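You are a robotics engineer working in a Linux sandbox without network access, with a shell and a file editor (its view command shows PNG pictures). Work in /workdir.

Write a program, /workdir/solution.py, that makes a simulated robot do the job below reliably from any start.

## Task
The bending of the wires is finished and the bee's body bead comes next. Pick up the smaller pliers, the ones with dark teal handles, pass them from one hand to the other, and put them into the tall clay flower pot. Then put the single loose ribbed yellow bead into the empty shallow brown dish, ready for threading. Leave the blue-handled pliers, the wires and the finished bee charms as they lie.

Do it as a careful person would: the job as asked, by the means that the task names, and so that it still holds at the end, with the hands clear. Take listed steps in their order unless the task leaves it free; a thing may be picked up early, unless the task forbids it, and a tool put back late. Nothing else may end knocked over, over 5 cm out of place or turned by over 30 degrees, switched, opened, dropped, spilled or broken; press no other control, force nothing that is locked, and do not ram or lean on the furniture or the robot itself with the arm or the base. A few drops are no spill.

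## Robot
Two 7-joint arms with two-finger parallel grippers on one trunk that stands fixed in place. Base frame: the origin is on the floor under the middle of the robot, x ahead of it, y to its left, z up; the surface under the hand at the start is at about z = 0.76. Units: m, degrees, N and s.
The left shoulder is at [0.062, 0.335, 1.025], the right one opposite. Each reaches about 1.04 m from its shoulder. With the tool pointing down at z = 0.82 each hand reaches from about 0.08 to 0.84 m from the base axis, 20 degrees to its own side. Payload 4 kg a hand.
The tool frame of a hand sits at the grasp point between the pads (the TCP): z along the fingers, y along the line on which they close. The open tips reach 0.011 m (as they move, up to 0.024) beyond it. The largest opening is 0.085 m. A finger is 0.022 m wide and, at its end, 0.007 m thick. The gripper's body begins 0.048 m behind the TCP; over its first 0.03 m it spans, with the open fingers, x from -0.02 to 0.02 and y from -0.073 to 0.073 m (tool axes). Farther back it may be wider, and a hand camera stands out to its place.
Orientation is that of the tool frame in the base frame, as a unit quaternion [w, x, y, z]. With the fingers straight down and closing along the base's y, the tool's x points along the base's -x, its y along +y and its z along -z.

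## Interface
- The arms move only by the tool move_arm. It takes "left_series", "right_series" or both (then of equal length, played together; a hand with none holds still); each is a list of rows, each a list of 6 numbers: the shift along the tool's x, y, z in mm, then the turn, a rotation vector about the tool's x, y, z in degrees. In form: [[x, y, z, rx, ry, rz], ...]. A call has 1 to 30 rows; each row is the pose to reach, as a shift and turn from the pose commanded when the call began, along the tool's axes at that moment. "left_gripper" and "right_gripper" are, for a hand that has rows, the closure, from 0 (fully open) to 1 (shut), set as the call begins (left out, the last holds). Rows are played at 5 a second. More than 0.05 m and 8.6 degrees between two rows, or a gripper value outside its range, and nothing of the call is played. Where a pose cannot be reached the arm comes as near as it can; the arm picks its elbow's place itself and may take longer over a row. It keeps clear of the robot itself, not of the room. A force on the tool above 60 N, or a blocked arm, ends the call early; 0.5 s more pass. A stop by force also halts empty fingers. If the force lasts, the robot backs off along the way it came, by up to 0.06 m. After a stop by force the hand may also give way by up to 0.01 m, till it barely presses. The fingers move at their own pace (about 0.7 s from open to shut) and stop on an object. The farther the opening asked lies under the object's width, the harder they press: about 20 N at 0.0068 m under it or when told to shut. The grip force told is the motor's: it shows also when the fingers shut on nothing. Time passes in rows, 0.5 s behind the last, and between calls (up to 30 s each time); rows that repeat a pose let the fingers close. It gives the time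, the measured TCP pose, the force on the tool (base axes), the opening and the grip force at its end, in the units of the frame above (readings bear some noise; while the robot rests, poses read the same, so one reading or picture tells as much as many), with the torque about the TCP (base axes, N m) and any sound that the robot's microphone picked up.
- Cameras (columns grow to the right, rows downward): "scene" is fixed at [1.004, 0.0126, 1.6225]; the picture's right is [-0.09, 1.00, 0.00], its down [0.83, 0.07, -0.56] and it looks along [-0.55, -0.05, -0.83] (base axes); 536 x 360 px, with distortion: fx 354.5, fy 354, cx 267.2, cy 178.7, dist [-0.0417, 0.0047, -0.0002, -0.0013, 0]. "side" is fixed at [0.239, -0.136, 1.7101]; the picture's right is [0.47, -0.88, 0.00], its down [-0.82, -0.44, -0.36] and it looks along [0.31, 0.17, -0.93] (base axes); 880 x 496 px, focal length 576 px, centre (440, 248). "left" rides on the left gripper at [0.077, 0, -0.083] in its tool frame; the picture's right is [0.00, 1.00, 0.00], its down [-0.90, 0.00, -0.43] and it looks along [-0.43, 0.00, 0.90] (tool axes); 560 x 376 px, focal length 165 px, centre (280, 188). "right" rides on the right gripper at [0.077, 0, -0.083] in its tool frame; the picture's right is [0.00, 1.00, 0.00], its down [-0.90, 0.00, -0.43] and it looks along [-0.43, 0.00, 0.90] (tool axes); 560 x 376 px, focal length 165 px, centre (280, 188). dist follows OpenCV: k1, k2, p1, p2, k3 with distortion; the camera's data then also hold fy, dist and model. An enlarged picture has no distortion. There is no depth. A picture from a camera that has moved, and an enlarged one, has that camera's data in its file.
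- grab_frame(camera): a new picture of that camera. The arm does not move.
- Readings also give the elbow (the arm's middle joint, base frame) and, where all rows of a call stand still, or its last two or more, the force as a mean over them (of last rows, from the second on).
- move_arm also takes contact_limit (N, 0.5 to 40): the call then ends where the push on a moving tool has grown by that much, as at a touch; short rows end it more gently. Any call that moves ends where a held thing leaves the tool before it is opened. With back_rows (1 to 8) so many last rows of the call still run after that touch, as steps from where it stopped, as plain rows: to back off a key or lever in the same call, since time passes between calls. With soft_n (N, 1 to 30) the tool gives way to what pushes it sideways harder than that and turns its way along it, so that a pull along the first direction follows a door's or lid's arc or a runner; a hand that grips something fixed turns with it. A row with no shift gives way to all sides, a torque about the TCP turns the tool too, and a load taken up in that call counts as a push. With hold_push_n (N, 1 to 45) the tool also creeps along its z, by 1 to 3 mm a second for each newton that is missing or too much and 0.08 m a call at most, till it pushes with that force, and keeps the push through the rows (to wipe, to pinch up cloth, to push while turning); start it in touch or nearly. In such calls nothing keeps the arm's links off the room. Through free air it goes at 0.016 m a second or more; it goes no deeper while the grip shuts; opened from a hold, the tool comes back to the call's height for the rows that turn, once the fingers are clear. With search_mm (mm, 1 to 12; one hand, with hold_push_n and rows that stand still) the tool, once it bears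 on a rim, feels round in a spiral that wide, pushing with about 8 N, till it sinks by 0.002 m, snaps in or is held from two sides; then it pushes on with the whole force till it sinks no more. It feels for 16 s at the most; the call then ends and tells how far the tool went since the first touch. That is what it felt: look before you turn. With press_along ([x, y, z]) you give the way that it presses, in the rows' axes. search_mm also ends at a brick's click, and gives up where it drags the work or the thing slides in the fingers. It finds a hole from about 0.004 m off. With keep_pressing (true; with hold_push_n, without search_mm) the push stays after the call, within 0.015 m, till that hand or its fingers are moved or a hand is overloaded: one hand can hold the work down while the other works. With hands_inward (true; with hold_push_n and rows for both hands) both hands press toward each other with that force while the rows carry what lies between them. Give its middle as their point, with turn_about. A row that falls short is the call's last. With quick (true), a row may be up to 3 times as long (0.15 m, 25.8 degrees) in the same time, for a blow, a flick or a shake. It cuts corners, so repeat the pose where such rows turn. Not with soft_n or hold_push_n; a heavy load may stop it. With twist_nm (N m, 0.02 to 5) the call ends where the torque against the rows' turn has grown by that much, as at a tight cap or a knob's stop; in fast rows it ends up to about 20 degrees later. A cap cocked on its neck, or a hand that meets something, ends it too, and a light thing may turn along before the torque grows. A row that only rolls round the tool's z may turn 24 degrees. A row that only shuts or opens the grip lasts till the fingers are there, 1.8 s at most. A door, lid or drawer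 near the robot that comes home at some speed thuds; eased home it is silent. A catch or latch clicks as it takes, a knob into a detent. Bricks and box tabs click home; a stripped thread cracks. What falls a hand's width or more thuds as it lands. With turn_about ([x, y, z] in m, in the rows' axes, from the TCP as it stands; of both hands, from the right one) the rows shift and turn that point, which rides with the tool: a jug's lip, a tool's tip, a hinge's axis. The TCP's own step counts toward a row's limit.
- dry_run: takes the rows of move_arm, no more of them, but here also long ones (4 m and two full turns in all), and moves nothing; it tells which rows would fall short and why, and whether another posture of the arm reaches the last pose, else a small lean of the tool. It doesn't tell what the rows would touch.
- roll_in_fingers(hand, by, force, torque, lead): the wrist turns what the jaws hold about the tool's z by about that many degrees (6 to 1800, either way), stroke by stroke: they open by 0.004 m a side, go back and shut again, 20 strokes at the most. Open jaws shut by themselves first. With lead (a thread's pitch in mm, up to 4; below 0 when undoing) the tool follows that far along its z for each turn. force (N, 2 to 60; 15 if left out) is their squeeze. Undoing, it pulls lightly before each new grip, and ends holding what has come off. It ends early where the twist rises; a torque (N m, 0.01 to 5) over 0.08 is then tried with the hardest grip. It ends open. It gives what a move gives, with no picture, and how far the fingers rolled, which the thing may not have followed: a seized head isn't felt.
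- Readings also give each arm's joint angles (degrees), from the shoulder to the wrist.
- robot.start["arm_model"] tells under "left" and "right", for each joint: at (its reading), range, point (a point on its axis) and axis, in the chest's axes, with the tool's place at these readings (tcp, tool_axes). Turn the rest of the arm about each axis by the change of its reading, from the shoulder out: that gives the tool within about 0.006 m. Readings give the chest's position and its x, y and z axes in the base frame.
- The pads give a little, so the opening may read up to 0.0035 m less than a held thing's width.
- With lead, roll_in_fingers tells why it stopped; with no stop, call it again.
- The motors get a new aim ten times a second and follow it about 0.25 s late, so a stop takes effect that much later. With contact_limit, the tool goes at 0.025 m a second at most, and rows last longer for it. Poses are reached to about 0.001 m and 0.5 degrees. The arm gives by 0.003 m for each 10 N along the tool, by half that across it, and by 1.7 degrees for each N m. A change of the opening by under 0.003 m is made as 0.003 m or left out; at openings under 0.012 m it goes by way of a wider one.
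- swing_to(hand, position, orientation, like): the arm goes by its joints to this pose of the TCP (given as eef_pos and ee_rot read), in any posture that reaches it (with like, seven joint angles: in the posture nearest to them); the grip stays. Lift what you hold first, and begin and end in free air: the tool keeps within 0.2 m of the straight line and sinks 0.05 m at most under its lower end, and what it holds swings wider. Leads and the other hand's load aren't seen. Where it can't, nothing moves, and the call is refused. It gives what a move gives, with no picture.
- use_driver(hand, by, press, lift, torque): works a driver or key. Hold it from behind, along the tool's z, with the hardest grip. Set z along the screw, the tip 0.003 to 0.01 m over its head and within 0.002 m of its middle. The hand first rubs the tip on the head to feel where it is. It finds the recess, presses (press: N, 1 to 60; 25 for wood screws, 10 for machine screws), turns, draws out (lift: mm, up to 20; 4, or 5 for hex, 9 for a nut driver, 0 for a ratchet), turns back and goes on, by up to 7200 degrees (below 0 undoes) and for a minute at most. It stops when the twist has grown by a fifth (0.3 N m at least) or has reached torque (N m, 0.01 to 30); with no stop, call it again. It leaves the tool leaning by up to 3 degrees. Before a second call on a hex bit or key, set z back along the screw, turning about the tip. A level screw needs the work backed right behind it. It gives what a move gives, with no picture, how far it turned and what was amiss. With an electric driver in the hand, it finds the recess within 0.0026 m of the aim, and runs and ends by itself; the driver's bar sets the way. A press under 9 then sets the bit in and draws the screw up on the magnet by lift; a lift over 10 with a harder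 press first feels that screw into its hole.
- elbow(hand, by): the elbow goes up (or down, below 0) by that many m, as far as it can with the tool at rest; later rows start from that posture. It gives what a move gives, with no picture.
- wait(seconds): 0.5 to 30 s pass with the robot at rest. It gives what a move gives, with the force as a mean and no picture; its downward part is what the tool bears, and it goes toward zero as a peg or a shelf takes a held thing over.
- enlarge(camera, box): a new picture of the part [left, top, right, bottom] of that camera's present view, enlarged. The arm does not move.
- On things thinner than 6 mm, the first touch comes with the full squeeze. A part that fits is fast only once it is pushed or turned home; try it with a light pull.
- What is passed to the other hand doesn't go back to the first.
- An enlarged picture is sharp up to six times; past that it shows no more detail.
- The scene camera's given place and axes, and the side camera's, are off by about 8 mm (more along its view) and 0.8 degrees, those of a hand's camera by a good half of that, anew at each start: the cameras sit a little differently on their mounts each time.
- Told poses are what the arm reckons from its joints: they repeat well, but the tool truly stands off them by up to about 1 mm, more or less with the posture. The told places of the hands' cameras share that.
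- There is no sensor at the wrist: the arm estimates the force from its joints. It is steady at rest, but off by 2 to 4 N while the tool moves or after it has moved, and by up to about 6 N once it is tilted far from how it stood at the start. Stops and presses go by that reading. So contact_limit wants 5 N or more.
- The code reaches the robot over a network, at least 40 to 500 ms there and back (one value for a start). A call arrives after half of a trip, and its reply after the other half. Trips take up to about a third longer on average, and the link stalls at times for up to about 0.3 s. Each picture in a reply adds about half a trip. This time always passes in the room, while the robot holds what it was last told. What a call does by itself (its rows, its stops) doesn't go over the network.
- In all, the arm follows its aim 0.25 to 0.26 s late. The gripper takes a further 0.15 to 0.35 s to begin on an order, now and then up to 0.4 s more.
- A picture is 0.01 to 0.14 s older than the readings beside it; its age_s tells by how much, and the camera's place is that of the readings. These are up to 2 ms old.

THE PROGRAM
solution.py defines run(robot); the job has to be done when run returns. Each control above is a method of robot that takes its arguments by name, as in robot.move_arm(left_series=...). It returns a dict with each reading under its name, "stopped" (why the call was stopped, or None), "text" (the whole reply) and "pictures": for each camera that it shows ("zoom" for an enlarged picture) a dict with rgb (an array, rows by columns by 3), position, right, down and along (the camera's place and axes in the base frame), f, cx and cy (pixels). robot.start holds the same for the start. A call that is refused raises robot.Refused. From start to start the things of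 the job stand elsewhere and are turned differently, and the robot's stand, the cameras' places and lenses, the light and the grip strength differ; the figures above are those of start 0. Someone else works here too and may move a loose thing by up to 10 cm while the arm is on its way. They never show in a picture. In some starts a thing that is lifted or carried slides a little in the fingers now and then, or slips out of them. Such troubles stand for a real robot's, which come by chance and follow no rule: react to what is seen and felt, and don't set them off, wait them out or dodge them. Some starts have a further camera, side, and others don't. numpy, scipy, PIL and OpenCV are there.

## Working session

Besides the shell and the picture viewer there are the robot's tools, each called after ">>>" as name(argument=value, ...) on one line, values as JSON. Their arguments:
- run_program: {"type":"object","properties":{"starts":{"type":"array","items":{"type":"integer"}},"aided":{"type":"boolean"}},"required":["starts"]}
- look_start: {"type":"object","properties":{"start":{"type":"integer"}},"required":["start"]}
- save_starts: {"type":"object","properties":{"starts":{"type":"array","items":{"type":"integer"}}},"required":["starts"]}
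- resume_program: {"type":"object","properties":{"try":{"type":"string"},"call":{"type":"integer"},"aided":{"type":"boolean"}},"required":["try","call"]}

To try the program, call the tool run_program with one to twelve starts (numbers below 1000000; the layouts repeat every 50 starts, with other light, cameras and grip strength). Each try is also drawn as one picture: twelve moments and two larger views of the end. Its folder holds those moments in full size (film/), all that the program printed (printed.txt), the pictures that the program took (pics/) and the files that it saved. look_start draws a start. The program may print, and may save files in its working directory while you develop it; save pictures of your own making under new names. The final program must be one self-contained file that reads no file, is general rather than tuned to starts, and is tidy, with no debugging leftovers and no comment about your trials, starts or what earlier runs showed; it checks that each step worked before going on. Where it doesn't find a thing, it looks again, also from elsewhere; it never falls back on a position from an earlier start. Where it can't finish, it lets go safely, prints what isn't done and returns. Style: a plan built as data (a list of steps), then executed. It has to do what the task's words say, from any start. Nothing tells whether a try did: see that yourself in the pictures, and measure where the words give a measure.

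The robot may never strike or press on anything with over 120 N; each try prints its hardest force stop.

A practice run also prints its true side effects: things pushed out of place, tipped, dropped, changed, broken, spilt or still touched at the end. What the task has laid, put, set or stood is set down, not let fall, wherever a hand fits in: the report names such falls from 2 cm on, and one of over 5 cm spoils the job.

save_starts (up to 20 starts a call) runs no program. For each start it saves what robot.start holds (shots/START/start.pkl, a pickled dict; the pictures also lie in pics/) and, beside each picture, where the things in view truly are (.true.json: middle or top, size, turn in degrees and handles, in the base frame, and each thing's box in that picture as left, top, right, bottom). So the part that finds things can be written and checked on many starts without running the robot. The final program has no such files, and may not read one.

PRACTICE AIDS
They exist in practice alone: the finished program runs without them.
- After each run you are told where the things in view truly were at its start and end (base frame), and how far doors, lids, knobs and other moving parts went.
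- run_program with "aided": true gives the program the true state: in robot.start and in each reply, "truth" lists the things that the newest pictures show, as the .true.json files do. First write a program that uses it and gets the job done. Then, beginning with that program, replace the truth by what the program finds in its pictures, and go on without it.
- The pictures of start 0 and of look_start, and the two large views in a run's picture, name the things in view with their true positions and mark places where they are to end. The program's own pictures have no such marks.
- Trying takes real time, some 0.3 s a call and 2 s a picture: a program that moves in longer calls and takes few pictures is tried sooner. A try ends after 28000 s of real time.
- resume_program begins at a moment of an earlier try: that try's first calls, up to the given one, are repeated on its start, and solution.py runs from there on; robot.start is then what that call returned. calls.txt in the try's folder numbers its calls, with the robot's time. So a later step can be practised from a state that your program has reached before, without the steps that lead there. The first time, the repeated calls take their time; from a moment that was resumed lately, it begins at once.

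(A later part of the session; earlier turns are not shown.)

View /workdir/runs/026_start883/film.png

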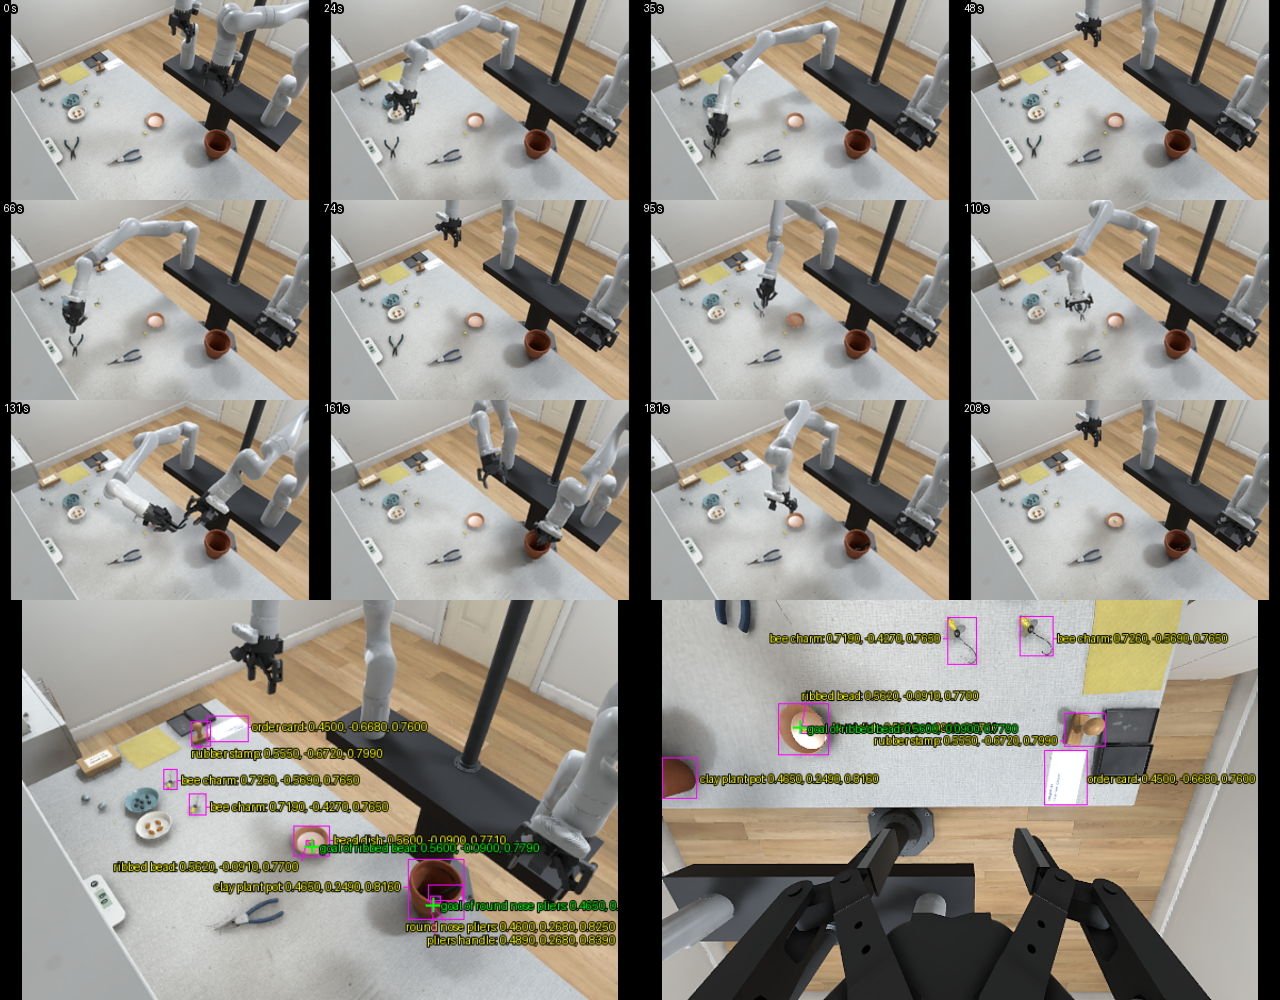

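View /workdir/runs/026_start825/film.png

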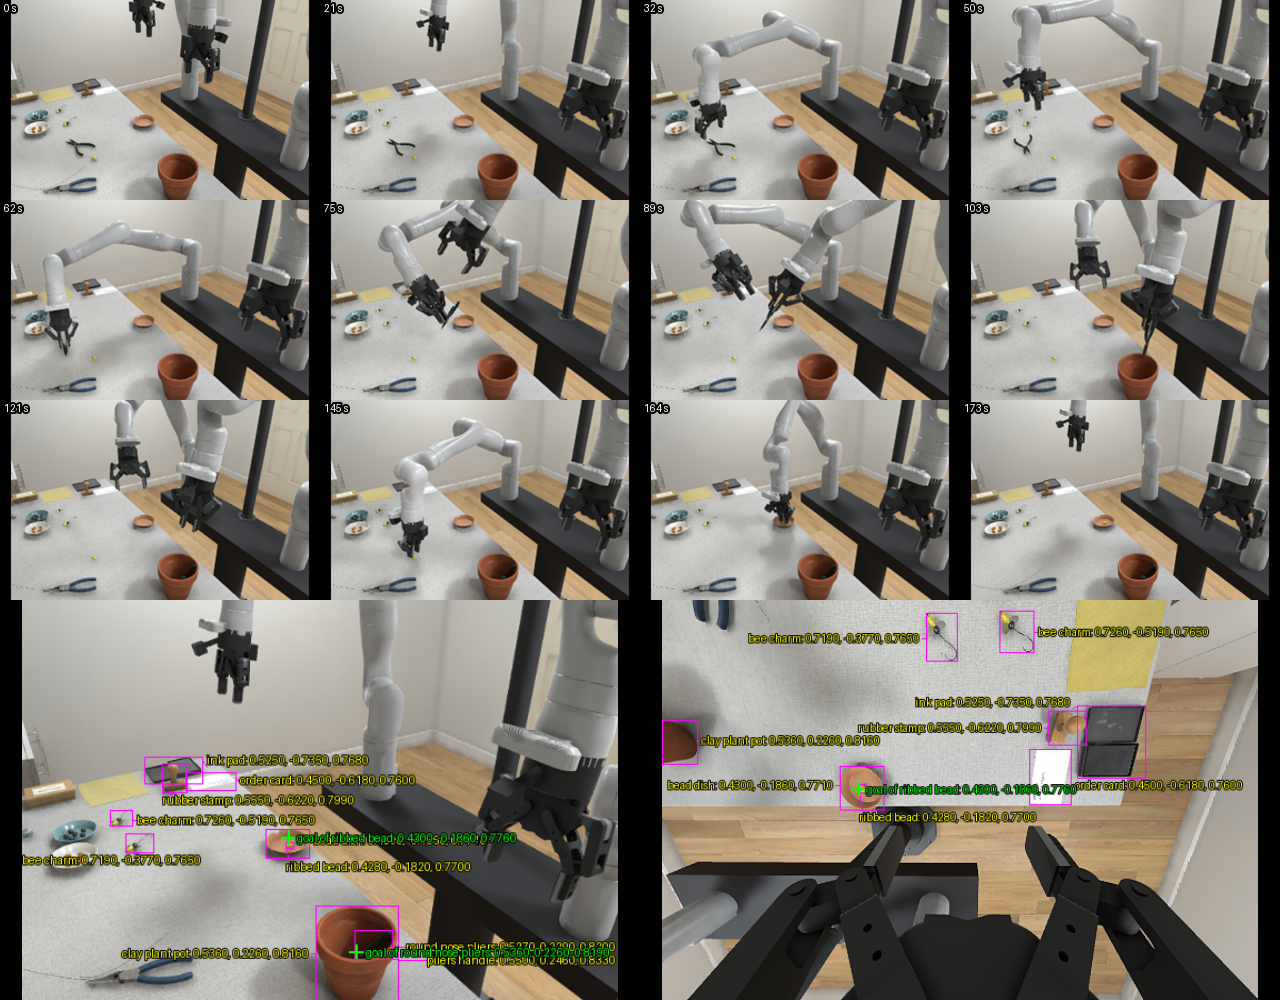

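>>> run_program(starts=[1201,1353,1406,1559,1610,1761,1816,1972,2027,2179,2230,2384])

```text
start 1201: the program ran to its end; ended at 127 s after 63 calls; force stops 0; side effects: none; picture: runs/027_start1201/film.png
truly, at the start (base frame, m): round nose pliers middle [0.756, -0.217, 0.764], turned 168.0 degrees; clay plant pot middle [0.634, 0.23, 0.816], turned 28.0 degrees; ribbed bead middle [0.836, -0.087, 0.766], turned -178.0 degrees; bead dish middle [0.591, -0.208, 0.771], turned 179.0 degrees
truly, at the end (base frame, m): round nose pliers middle [0.628, 0.238, 0.82], turned -76.0 degrees; clay plant pot middle [0.634, 0.23, 0.816], turned 28.0 degrees; ribbed bead middle [0.586, -0.205, 0.77], turned 153.0 degrees; bead dish middle [0.591, -0.208, 0.771], turned 179.0 degrees; pliers handle middle [0.657, 0.239, 0.833], turned to 22.6 degrees (shut 0.0, open 23.0); order card middle [0.5, -0.618, 0.76], turned -2.0 degrees; rubber stamp middle [0.605, -0.622, 0.799], turned -10.0 degrees; vise jaw middle [0.429, 0.77, 0.824], slid to 0.01 (shut 0.0, open 0.03); pair of wings middle [0.736, 0.524, 0.765], turned -87.0 degrees; wing dish middle [0.755, 0.525, 0.771], turned -90.0 degrees; pair of wings middle [0.755, 0.527, 0.765], turned -94.0 degrees
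truly, parts that move: vise jaw slides from 0 (shut) to 30 (open) mm: 10 at the start, 10 to 10 on the way, 10 at the end; pliers handle turns from 0 (shut) to 23 (open) degrees: 22.6 at the start, -0 to 22.6 on the way, 22.6 at the end; stock drawer slides from 0 (shut) to 320 (open) mm: 0 at the start, 0 to 0 on the way, 0 at the end; pliers handle turns from 0 (shut) to 23 (open) degrees: -0 at the start, -0 to -0 on the way, -0 at the end; pliers handle turns from 0 (shut) to 34 (open) degrees: 0 at the start, 0 to 0 on the way, 0 at the end; pliers handle turns from 0 (shut) to 23 (open) degrees: -0 at the start, -0 to -0 on the way, -0 at the end; pliers handle turns from 0 (shut) to 23 (open) degrees: -0 at the start, -0 to -0 on the way, -0 at the end; pliers handle turns from 0 (shut) to 23 (open) degrees: -0 at the start, -0 to -0 on the way, -0 at the end
All steps are done.

start 1353: the program ran to its end; ended at 199 s after 86 calls; force stops 0; side effects: none; picture: runs/027_start1353/film.png
truly, at the start (base frame, m): round nose pliers middle [0.982, -0.203, 0.764], turned 92.0 degrees; clay plant pot middle [0.502, 0.149, 0.816], turned -131.0 degrees; ribbed bead middle [0.713, 0.108, 0.766], turned 11.0 degrees; bead dish middle [0.434, -0.225, 0.771], turned 58.0 degrees
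truly, at the end (base frame, m): round nose pliers middle [0.494, 0.157, 0.82], turned -77.0 degrees; clay plant pot middle [0.502, 0.149, 0.816], turned -130.0 degrees; ribbed bead middle [0.434, -0.226, 0.77], turned -56.0 degrees; bead dish middle [0.434, -0.225, 0.771], turned 58.0 degrees; pliers handle middle [0.523, 0.158, 0.832], turned to 22.6 degrees (shut 0.0, open 23.0); rubber stamp middle [0.555, -0.622, 0.799], turned -10.0 degrees; order card middle [0.45, -0.618, 0.76], turned -2.0 degrees; pair of wings middle [0.686, 0.524, 0.765], turned -87.0 degrees; wing dish middle [0.705, 0.525, 0.771], turned -90.0 degrees; pair of wings middle [0.705, 0.527, 0.765], turned -94.0 degrees; bee charm middle [0.719, -0.377, 0.765], turned -55.0 degrees; pair of wings middle [0.724, 0.525, 0.765], turned -84.0 degrees; bee charm middle [0.726, -0.519, 0.765], turned -42.0 degrees; vise jaw middle [0.379, 0.77, 0.824], slid to 0.01 (shut 0.0, open 0.03); ink pad middle [0.525, -0.735, 0.768], turned -90.0 degrees
truly, parts that move: vise jaw slides from 0 (shut) to 30 (open) mm: 10 at the start, 10 to 10 on the way, 10 at the end; pliers handle turns from 0 (shut) to 23 (open) degrees: 22.6 at the start, 22.6 to 22.6 on the way, 22.6 at the end; scale tare button slides from 0 (shut) to 2 (open) mm: -0 at the start, -0 to -0 on the way, -0 at the end; pliers handle turns from 0 (shut) to 34 (open) degrees: 0 at the start, 0 to 0 on the way, 0 at the end; pliers handle turns from 0 (shut) to 23 (open) degrees: 22.6 at the start, -0 to 22.6 on the way, 22.6 at the end; pliers handle turns from 0 (shut) to 23 (open) degrees: 22.6 at the start, 22.6 to 22.6 on the way, 22.6 at the end; stock drawer slides from 0 (shut) to 320 (open) mm: 0 at the start, 0 to 0 on the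 way, 0 at the end; pliers handle turns from 0 (shut) to 23 (open) degrees: -0 at the start, -0 to -0 on the way, -0 at the end
bring the pliers within easy reach: it slipped out of the right hand
All steps are done.

start 1406: the program ran to its end; ended at 149 s after 62 calls; force stops 0; side effects: none; picture: runs/027_start1406/film.png
truly, at the start (base frame, m): round nose pliers middle [0.82, -0.156, 0.764], turned 146.0 degrees; clay plant pot middle [0.533, 0.225, 0.816], turned -103.0 degrees; ribbed bead middle [0.745, 0.003, 0.766], turned 103.0 degrees; bead dish middle [0.646, -0.285, 0.771], turned -146.0 degrees
truly, at the end (base frame, m): round nose pliers middle [0.528, 0.235, 0.822], turned -44.0 degrees; clay plant pot middle [0.533, 0.225, 0.816], turned -103.0 degrees; ribbed bead middle [0.645, -0.286, 0.77], turned 134.0 degrees; bead dish middle [0.646, -0.285, 0.771], turned -146.0 degrees; pliers handle middle [0.553, 0.247, 0.837], turned to 22.6 degrees (shut 0.0, open 23.0); order card middle [0.55, -0.618, 0.76], turned -2.0 degrees; rubber stamp middle [0.655, -0.622, 0.799], turned -10.0 degrees; vise jaw middle [0.479, 0.77, 0.824], slid to 0.01 (shut 0.0, open 0.03)
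truly, parts that move: vise jaw slides from 0 (shut) to 30 (open) mm: 10 at the start, 10 to 10 on the way, 10 at the end; vise crank turns from 0 (shut) to 2690 (open) degrees: 900 at the start, 900 to 900 on the way, 900 at the end; pliers handle turns from 0 (shut) to 23 (open) degrees: 22.6 at the start, 22.6 to 22.6 on the way, 22.6 at the end; pliers handle turns from 0 (shut) to 34 (open) degrees: 0 at the start, 0 to 0 on the way, 0 at the end; stock drawer slides from 0 (shut) to 320 (open) mm: 0 at the start, 0 to 0 on the way, 0 at the end; pliers handle turns from 0 (shut) to 23 (open) degrees: -0 at the start, -0 to -0 on the way, -0 at the end; pliers handle turns from 0 (shut) to 23 (open) degrees: -0 at the start, -0 to -0 on the way, -0 at the end; pliers handle turns from 0 (shut) to 23 (open) degrees: -0 at the start, -0 to -0 on the way, -0 at the end
All steps are done.

start 1559: the program ran to its end; ended at 128 s after 61 calls; force stops 0; side effects: none; picture: runs/027_start1559/film.png
truly, at the start (base frame, m): round nose pliers middle [0.749, -0.242, 0.764], turned -41.0 degrees; clay plant pot middle [0.687, 0.055, 0.816], turned -167.0 degrees; ribbed bead middle [0.836, -0.123, 0.766], turned -162.0 degrees; bead dish middle [0.506, -0.178, 0.771], turned -66.0 degrees
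truly, at the end (base frame, m): round nose pliers middle [0.681, 0.063, 0.82], turned -69.0 degrees; clay plant pot middle [0.687, 0.055, 0.816], turned -167.0 degrees; ribbed bead middle [0.501, -0.173, 0.77], turned 139.0 degrees; bead dish middle [0.506, -0.178, 0.771], turned -66.0 degrees; order card middle [0.5, -0.618, 0.76], turned -2.0 degrees; rubber stamp middle [0.605, -0.622, 0.799], turned -10.0 degrees; vise jaw middle [0.429, 0.77, 0.824], slid to 0.01 (shut 0.0, open 0.03); pair of wings middle [0.736, 0.524, 0.765], turned -87.0 degrees; wing dish middle [0.755, 0.525, 0.771], turned -90.0 degrees; pair of wings middle [0.755, 0.527, 0.765], turned -94.0 degrees
truly, parts that move: vise jaw slides from 0 (shut) to 30 (open) mm: 10 at the start, 10 to 10 on the way, 10 at the end; pliers handle turns from 0 (shut) to 23 (open) degrees: 22.6 at the start, -0 to 22.6 on the way, 22.6 at the end; stock drawer slides from 0 (shut) to 320 (open) mm: 0 at the start, 0 to 0 on the way, 0 at the end; pliers handle turns from 0 (shut) to 23 (open) degrees: -0 at the start, -0 to -0 on the way, -0 at the end; pliers handle turns from 0 (shut) to 34 (open) degrees: 0 at the start, 0 to 0 on the way, 0 at the end; pliers handle turns from 0 (shut) to 23 (open) degrees: -0 at the start, -0 to -0 on the way, -0 at the end; pliers handle turns from 0 (shut) to 23 (open) degrees: 22.6 at the start, 22.6 to 22.6 on the way, 22.6 at the end; pliers handle turns from 0 (shut) to 23 (open) degrees: 22.6 at the start, 22.6 to 22.6 on the way, 22.6 at the end
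All steps are done.

start 1610: the program ran to its end; ended at 134 s after 60 calls; force stops 0; side effects: none; picture: runs/027_start1610/film.png
truly, at the start (base frame, m): round nose pliers middle [0.714, -0.314, 0.764], turned -35.0 degrees; clay plant pot middle [0.483, 0.223, 0.816], turned -79.0 degrees; ribbed bead middle [0.814, -0.176, 0.766], turned 0.0 degrees; bead dish middle [0.643, -0.042, 0.771], turned -169.0 degrees
truly, at the end (base frame, m): round nose pliers middle [0.476, 0.23, 0.82], turned -63.0 degrees; clay plant pot middle [0.483, 0.223, 0.816], turned -79.0 degrees; ribbed bead middle [0.641, -0.046, 0.77], turned 25.0 degrees; bead dish middle [0.643, -0.042, 0.771], turned -169.0 degrees; pliers handle middle [0.504, 0.237, 0.833], turned to 22.6 degrees (shut 0.0, open 23.0); vise jaw middle [0.429, 0.72, 0.824], slid to 0.01 (shut 0.0, open 0.03); order card middle [0.5, -0.668, 0.76], turned -2.0 degrees; rubber stamp middle [0.605, -0.672, 0.799], turned -10.0 degrees; vise crank middle [0.378, 0.72, 0.792], turned to 900.0 degrees (shut 0.0, open 2690.0); pair of wings middle [0.736, 0.474, 0.765], turned -87.0 degrees; wing dish middle [0.755, 0.475, 0.771], turned -90.0 degrees; pair of wings middle [0.755, 0.477, 0.765], turned -94.0 degrees; pair of wings middle [0.774, 0.475, 0.765], turned -84.0 degrees
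truly, parts that move: vise jaw slides from 0 (shut) to 30 (open) mm: 10 at the start, 10 to 10 on the way, 10 at the end; vise crank turns from 0 (shut) to 2690 (open) degrees: 900 at the start, 900 to 900 on the way, 900 at the end; pliers handle turns from 0 (shut) to 23 (open) degrees: 22.6 at the start, -0 to 22.6 on the way, 22.6 at the end; stock drawer slides from 0 (shut) to 320 (open) mm: 0 at the start, 0 to 0 on the way, 0 at the end; pliers handle turns from 0 (shut) to 23 (open) degrees: -0 at the start, -0 to -0 on the way, -0 at the end; pliers handle turns from 0 (shut) to 34 (open) degrees: 0 at the start, 0 to 0 on the way, 0 at the end; pliers handle turns from 0 (shut) to 23 (open) degrees: -0 at the start, -0 to 22.6 on the way, 22.6 at the end; pliers handle turns from 0 (shut) to 23 (open) degrees: -0 at the start, -0 to -0 on the way, -0 at the end
All steps are done.

start 1761: the program ran to its end; ended at 134 s after 67 calls; force stops 0; side effects: none; picture: runs/027_start1761/film.png
truly, at the start (base frame, m): round nose pliers middle [0.85, -0.146, 0.764], turned -176.0 degrees; clay plant pot middle [0.681, 0.18, 0.816], turned -23.0 degrees; ribbed bead middle [0.7, -0.185, 0.766], turned -141.0 degrees; bead dish middle [0.544, -0.045, 0.771], turned 62.0 degrees
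truly, at the end (base frame, m): round nose pliers middle [0.678, 0.193, 0.822], turned -76.0 degrees; clay plant pot middle [0.681, 0.18, 0.816], turned -23.0 degrees; ribbed bead middle [0.543, -0.043, 0.77], turned -149.0 degrees; bead dish middle [0.544, -0.045, 0.771], turned 62.0 degrees; vise jaw middle [0.429, 0.72, 0.824], slid to 0.01 (shut 0.0, open 0.03); order card middle [0.5, -0.668, 0.76], turned -2.0 degrees; rubber stamp middle [0.605, -0.672, 0.799], turned -10.0 degrees; vise crank middle [0.378, 0.72, 0.792], turned to 900.0 degrees (shut 0.0, open 2690.0); pliers handle middle [0.707, 0.191, 0.836], turned to 22.6 degrees (shut 0.0, open 23.0); pair of wings middle [0.736, 0.474, 0.765], turned -87.0 degrees; wing dish middle [0.755, 0.475, 0.771], turned -90.0 degrees; pair of wings middle [0.755, 0.477, 0.765], turned -94.0 degrees; pair of wings middle [0.774, 0.475, 0.765], turned -84.0 degrees
truly, parts that move: vise jaw slides from 0 (shut) to 30 (open) mm: 10 at the start, 10 to 10 on the way, 10 at the end; vise crank turns from 0 (shut) to 2690 (open) degrees: 900 at the start, 900 to 900 on the way, 900 at the end; pliers handle turns from 0 (shut) to 23 (open) degrees: 22.6 at the start, 22.6 to 22.6 on the way, 22.6 at the end; pliers handle turns from 0 (shut) to 34 (open) degrees: 0 at the start, 0 to 0 on the way, 0 at the end; pliers handle turns from 0 (shut) to 23 (open) degrees: 22.6 at the start, 22.6 to 22.6 on the way, 22.6 at the end; scale tare button slides from 0 (shut) to 2 (open) mm: -0 at the start, -0 to -0 on the way, -0 at the end; stock drawer slides from 0 (shut) to 320 (open) mm: 0 at the start, 0 to 0 on the way, 0 at the end; pliers handle turns from 0 (shut) to 23 (open) degrees: -0 at the start, -0 to -0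 on the way, -0 at the end
pick up the teal pliers: the teal pliers did not stay in place
All steps are done.

start 1816: the program ran to its end; ended at 151 s after 74 calls; force stops 0; side effects: none; picture: runs/027_start1816/film.png
truly, at the start (base frame, m): round nose pliers middle [0.925, -0.207, 0.764], turned -79.0 degrees; clay plant pot middle [0.665, 0.231, 0.816], turned 170.0 degrees; ribbed bead middle [0.746, -0.05, 0.766], turned -9.0 degrees; bead dish middle [0.553, -0.3, 0.771], turned 100.0 degrees
truly, at the end (base frame, m): round nose pliers middle [0.664, 0.243, 0.822], turned -66.0 degrees; clay plant pot middle [0.665, 0.231, 0.816], turned 170.0 degrees; ribbed bead middle [0.554, -0.301, 0.77], turned 44.0 degrees; bead dish middle [0.553, -0.3, 0.771], turned 100.0 degrees; order card middle [0.5, -0.618, 0.76], turned -2.0 degrees; pliers handle middle [0.692, 0.245, 0.837], turned to 22.6 degrees (shut 0.0, open 23.0); rubber stamp middle [0.605, -0.622, 0.799], turned -10.0 degrees; vise jaw middle [0.429, 0.77, 0.824], slid to 0.01 (shut 0.0, open 0.03); pair of wings middle [0.736, 0.524, 0.765], turned -87.0 degrees; wing dish middle [0.755, 0.525, 0.771], turned -90.0 degrees; pair of wings middle [0.755, 0.527, 0.765], turned -94.0 degrees
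truly, parts that move: vise jaw slides from 0 (shut) to 30 (open) mm: 10 at the start, 10 to 10 on the way, 10 at the end; pliers handle turns from 0 (shut) to 23 (open) degrees: 22.6 at the start, 22.6 to 22.6 on the way, 22.6 at the end; scale tare button slides from 0 (shut) to 2 (open) mm: -0 at the start, -0 to -0 on the way, -0 at the end; pliers handle turns from 0 (shut) to 23 (open) degrees: 22.6 at the start, 22.6 to 22.6 on the way, 22.6 at the end; pliers handle turns from 0 (shut) to 34 (open) degrees: 0 at the start, 0 to 0 on the way, 0 at the end; stock drawer slides from 0 (shut) to 320 (open) mm: 0 at the start, 0 to 0 on the way, 0 at the end; pliers handle turns from 0 (shut) to 23 (open) degrees: 22.6 at the start, 22.6 to 22.6 on the way, 22.6 at the end; pliers handle turns from 0 (shut) to 23 (open) degrees: -0 at the start, -0 to -0 on the way, -0 at the end
All steps are done.

start 1972: the program ran to its end; ended at 135 s after 68 calls; force stops 0; side effects: none; picture: runs/027_start1972/film.png
truly, at the start (base frame, m): round nose pliers middle [0.728, -0.245, 0.764], turned 28.0 degrees; clay plant pot middle [0.621, 0.241, 0.816], turned -64.0 degrees; ribbed bead middle [0.876, -0.071, 0.766], turned 99.0 degrees; bead dish middle [0.608, -0.066, 0.771], turned 154.0 degrees
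truly, at the end (base frame, m): round nose pliers middle [0.615, 0.249, 0.82], turned -90.0 degrees; clay plant pot middle [0.621, 0.241, 0.816], turned -64.0 degrees; ribbed bead middle [0.606, -0.07, 0.77], turned 116.0 degrees; bead dish middle [0.608, -0.066, 0.771], turned 154.0 degrees; pliers handle middle [0.644, 0.245, 0.832], turned to 22.6 degrees (shut 0.0, open 23.0); order card middle [0.5, -0.618, 0.76], turned -2.0 degrees; rubber stamp middle [0.605, -0.622, 0.799], turned -10.0 degrees; vise jaw middle [0.429, 0.77, 0.824], slid to 0.01 (shut 0.0, open 0.03); pair of wings middle [0.736, 0.524, 0.765], turned -87.0 degrees; wing dish middle [0.755, 0.525, 0.771], turned -90.0 degrees; pair of wings middle [0.755, 0.527, 0.765], turned -94.0 degrees
truly, parts that move: vise jaw slides from 0 (shut) to 30 (open) mm: 10 at the start, 10 to 10 on the way, 10 at the end; pliers handle turns from 0 (shut) to 23 (open) degrees: 22.6 at the start, -0 to 22.6 on the way, 22.6 at the end; pliers handle turns from 0 (shut) to 23 (open) degrees: 22.6 at the start, 22.6 to 22.6 on the way, 22.6 at the end; pliers handle turns from 0 (shut) to 34 (open) degrees: 0 at the start, 0 to 0 on the way, 0 at the end; stock drawer slides from 0 (shut) to 320 (open) mm: 0 at the start, 0 to 0 on the way, 0 at the end; pliers handle turns from 0 (shut) to 23 (open) degrees: 22.6 at the start, 22.6 to 22.6 on the way, 22.6 at the end; pliers handle turns from 0 (shut) to 23 (open) degrees: 22.6 at the start, 22.6 to 22.6 on the way, 22.6 at the end; pliers handle turns from 0 (shut) to 23 (open) degrees: 22.6 at the start, 22.6 to 22.6 on the way, 22.6 at the end
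pick up the teal pliers: the teal pliers did not stay in place
All steps are done.

start 2027: the program ran to its end; ended at 132 s after 64 calls; force stops 0; side effects: none; picture: runs/027_start2027/film.png
truly, at the start (base frame, m): round nose pliers middle [0.725, -0.076, 0.764], turned -158.0 degrees; clay plant pot middle [0.63, 0.315, 0.816], turned 23.0 degrees; ribbed bead middle [0.892, -0.081, 0.766], turned 35.0 degrees; bead dish middle [0.534, -0.179, 0.771], turned 52.0 degrees
truly, at the end (base frame, m): round nose pliers middle [0.623, 0.324, 0.82], turned -95.0 degrees; clay plant pot middle [0.63, 0.315, 0.816], turned 23.0 degrees; ribbed bead middle [0.538, -0.182, 0.77], turned 69.0 degrees; bead dish middle [0.534, -0.179, 0.771], turned 52.0 degrees; pliers handle middle [0.653, 0.317, 0.831], turned to 22.6 degrees (shut 0.0, open 23.0); order card middle [0.5, -0.618, 0.76], turned -2.0 degrees; rubber stamp middle [0.605, -0.622, 0.799], turned -10.0 degrees; vise jaw middle [0.429, 0.77, 0.824], slid to 0.01 (shut 0.0, open 0.03); pair of wings middle [0.736, 0.524, 0.765], turned -87.0 degrees; wing dish middle [0.755, 0.525, 0.771], turned -90.0 degrees; pair of wings middle [0.755, 0.527, 0.765], turned -94.0 degrees
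truly, parts that move: vise jaw slides from 0 (shut) to 30 (open) mm: 10 at the start, 10 to 10 on the way, 10 at the end; pliers handle turns from 0 (shut) to 23 (open) degrees: 22.6 at the start, 22.6 to 22.6 on the way, 22.6 at the end; pliers handle turns from 0 (shut) to 34 (open) degrees: 0 at the start, 0 to 0 on the way, 0 at the end; stock drawer slides from 0 (shut) to 320 (open) mm: 0 at the start, 0 to 0 on the way, 0 at the end; pliers handle turns from 0 (shut) to 23 (open) degrees: -0 at the start, -0 to -0 on the way, -0 at the end; pliers handle turns from 0 (shut) to 23 (open) degrees: -0 at the start, -0 to -0 on the way, -0 at the end; pliers handle turns from 0 (shut) to 23 (open) degrees: -0 at the start, -0 to -0 on the way, -0 at the end; pliers handle turns from 0 (shut) to 23 (open) degrees: -0 at the start, -0 to -0 on the way, -0 at the end
All steps are done.

start 2179: the program ran to its end; ended at 146 s after 71 calls; force stops 0; side effects: none; picture: runs/027_start2179/film.png
truly, at the start (base frame, m): round nose pliers middle [0.812, -0.171, 0.764], turned 172.0 degrees; clay plant pot middle [0.38, 0.275, 0.816], turned 32.0 degrees; ribbed bead middle [0.443, 0.008, 0.766], turned -51.0 degrees; bead dish middle [0.382, -0.278, 0.771], turned -178.0 degrees; pliers handle middle [0.616, -0.004, 0.765], turned to 0.0 degrees (shut 0.0, open 34.0); long nose pliers middle [0.621, -0.027, 0.765], turned -20.0 degrees; pair of wings middle [0.486, 0.474, 0.765], turned -87.0 degrees; wing dish middle [0.505, 0.475, 0.771], turned -90.0 degrees; pair of wings middle [0.505, 0.477, 0.765], turned -94.0 degrees; pair of wings middle [0.524, 0.475, 0.765], turned -84.0 degrees
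truly, at the end (base frame, m): round nose pliers middle [0.387, 0.291, 0.825], turned -98.0 degrees; clay plant pot middle [0.38, 0.275, 0.816], turned 32.0 degrees; ribbed bead middle [0.382, -0.28, 0.77], turned -62.0 degrees; bead dish middle [0.382, -0.278, 0.771], turned -178.0 degrees; pliers handle middle [0.411, 0.276, 0.839], turned to 22.6 degrees (shut 0.0, open 23.0); pair of wings middle [0.486, 0.474, 0.765], turned -87.0 degrees; wing dish middle [0.505, 0.475, 0.771], turned -90.0 degrees; pair of wings middle [0.505, 0.477, 0.765], turned -94.0 degrees; bee charm middle [0.519, -0.427, 0.765], turned -55.0 degrees; pair of wings middle [0.524, 0.475, 0.765], turned -84.0 degrees; punch lever middle [0.71, 0.495, 0.861], turned to -0.0 degrees (shut 0.0, open 24.0); bee charm middle [0.526, -0.569, 0.765], turned -42.0 degrees; amber bead middle [0.645, -0.432, 0.77], turned -78.0 degrees; amber bead middle [0.652, -0.408, 0.77], turned 10.0 degrees; round bead middle [0.627, -0.521, 0.77], turned -80.0 degrees; round bead middle [0.621, -0.545, 0.77], turned -21.0 degrees
truly, parts that move: pliers handle turns from 0 (shut) to 34 (open) degrees: 0 at the start, 0 to 0 on the way, 0 at the end; punch lever turns from 0 (shut) to 24 (open) degrees: -0 at the start, -0 to -0 on the way, -0 at the end; punch drawer slides from 0 (shut) to 50 (open) mm: 0 at the start, 0 to 0 on the way, 0 at the end; pliers handle turns from 0 (shut) to 23 (open) degrees: 22.6 at the start, 22.6 to 22.6 on the way, 22.6 at the end; scale tare button slides from 0 (shut) to 2 (open) mm: -0 at the start, -0 to -0 on the way, -0 at the end; pliers handle turns from 0 (shut) to 34 (open) degrees: 0 at the start, 0 to 0 on the way, 0 at the end; pliers handle turns from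 0 (shut) to 23 (open) degrees: -0 at the start, -0 to -0 on the way, -0 at the end; pliers handle turns from 0 (shut) to 23 (open) degrees: -0 at the start, -0 to -0 on the way, -0 at the end
pass the pliers to the other hand: the pliers have swivelled in the giving hand
pass the pliers to the other hand: the pliers have swivelled in the giving hand
All steps are done.

start 2230: the program ran to its end; ended at 141 s after 62 calls; force stops 0; side effects: none; picture: runs/027_start2230/film.png
truly, at the start (base frame, m): round nose pliers middle [0.713, -0.028, 0.764], turned -92.0 degrees; clay plant pot middle [0.582, -0.074, 0.816], turned 129.0 degrees; ribbed bead middle [0.851, -0.267, 0.766], turned 23.0 degrees; bead dish middle [0.631, -0.27, 0.771], turned -179.0 degrees
truly, at the end (base frame, m): round nose pliers middle [0.574, -0.067, 0.82], turned -76.0 degrees; clay plant pot middle [0.582, -0.074, 0.816], turned 129.0 degrees; ribbed bead middle [0.628, -0.273, 0.77], turned 44.0 degrees; bead dish middle [0.631, -0.27, 0.771], turned -179.0 degrees; order card middle [0.5, -0.618, 0.76], turned -2.0 degrees; rubber stamp middle [0.605, -0.622, 0.799], turned -10.0 degrees; vise jaw middle [0.429, 0.77, 0.824], slid to 0.01 (shut 0.0, open 0.03); wing dish middle [0.755, 0.525, 0.771], turned -90.0 degrees
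truly, parts that move: vise jaw slides from 0 (shut) to 30 (open) mm: 10 at the start, 10 to 10 on the way, 10 at the end; pliers handle turns from 0 (shut) to 23 (open) degrees: 22.6 at the start, 22.6 to 22.6 on the way, 22.6 at the end; pliers handle turns from 0 (shut) to 34 (open) degrees: 0 at the start, 0 to 0 on the way, 0 at the end; stock drawer slides from 0 (shut) to 320 (open) mm: 0 at the start, 0 to 0 on the way, 0 at the end; pliers handle turns from 0 (shut) to 23 (open) degrees: -0 at the start, -0 to -0 on the way, -0 at the end; pliers handle turns from 0 (shut) to 23 (open) degrees: -0 at the start, -0 to -0 on the way, -0 at the end; tool drawer slides from 0 (shut) to 320 (open) mm: 0 at the start, 0 to 0 on the way, 0 at the end; pliers handle turns from 0 (shut) to 23 (open) degrees: 22.6 at the start, 22.6 to 22.6 on the way, 22.6 at the end
All steps are done.

start 2384: the program ran to its end; ended at 275 s after 125 calls; force stops 0; side effects: none; picture: runs/027_start2384/film.png
truly, at the start (base frame, m): round nose pliers middle [0.931, -0.197, 0.764], turned -119.0 degrees; clay plant pot middle [0.533, 0.364, 0.816], turned -92.0 degrees; ribbed bead middle [0.815, -0.254, 0.766], turned 174.0 degrees; bead dish middle [0.641, -0.095, 0.771], turned -126.0 degrees
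truly, at the end (base frame, m): round nose pliers middle [0.525, 0.373, 0.82], turned -90.0 degrees; clay plant pot middle [0.533, 0.364, 0.816], turned -92.0 degrees; ribbed bead middle [0.64, -0.097, 0.77], turned -158.0 degrees; bead dish middle [0.641, -0.095, 0.771], turned -126.0 degrees; pliers handle middle [0.555, 0.368, 0.831], turned to 22.6 degrees (shut 0.0, open 23.0); order card middle [0.5, -0.618, 0.76], turned -2.0 degrees; rubber stamp middle [0.605, -0.622, 0.799], turned -10.0 degrees; vise jaw middle [0.429, 0.77, 0.824], slid to 0.01 (shut 0.0, open 0.03); wing dish middle [0.755, 0.525, 0.771], turned -90.0 degrees
truly, parts that move: vise jaw slides from 0 (shut) to 30 (open) mm: 10 at the start, 10 to 10 on the way, 10 at the end; pliers handle turns from 0 (shut) to 23 (open) degrees: 22.6 at the start, -0 to 22.6 on the way, 22.6 at the end; scale tare button slides from 0 (shut) to 2 (open) mm: -0 at the start, -0 to -0 on the way, -0 at the end; pliers handle turns from 0 (shut) to 23 (open) degrees: 22.6 at the start, 22.6 to 22.6 on the way, 22.6 at the end; pliers handle turns from 0 (shut) to 34 (open) degrees: 0 at the start, 0 to 0 on the way, 0 at the end; pliers handle turns from 0 (shut) to 23 (open) degrees: 22.6 at the start, 22.6 to 22.6 on the way, 22.6 at the end; stock drawer slides from 0 (shut) to 320 (open) mm: 0 at the start, 0 to 0 on the way, 0 at the end; pliers handle turns from 0 (shut) to 23 (open) degrees: -0 at the start, -0 to -0 on the way, -0 at the end
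pass the pliers to the other hand: it slipped out of the right hand
pick up the teal pliers: the teal pliers did not stay in place
bring the pliers within easy reach: it slipped out of the right hand
pass the pliers to the other hand: it slipped out of the right hand
All steps are done.
```

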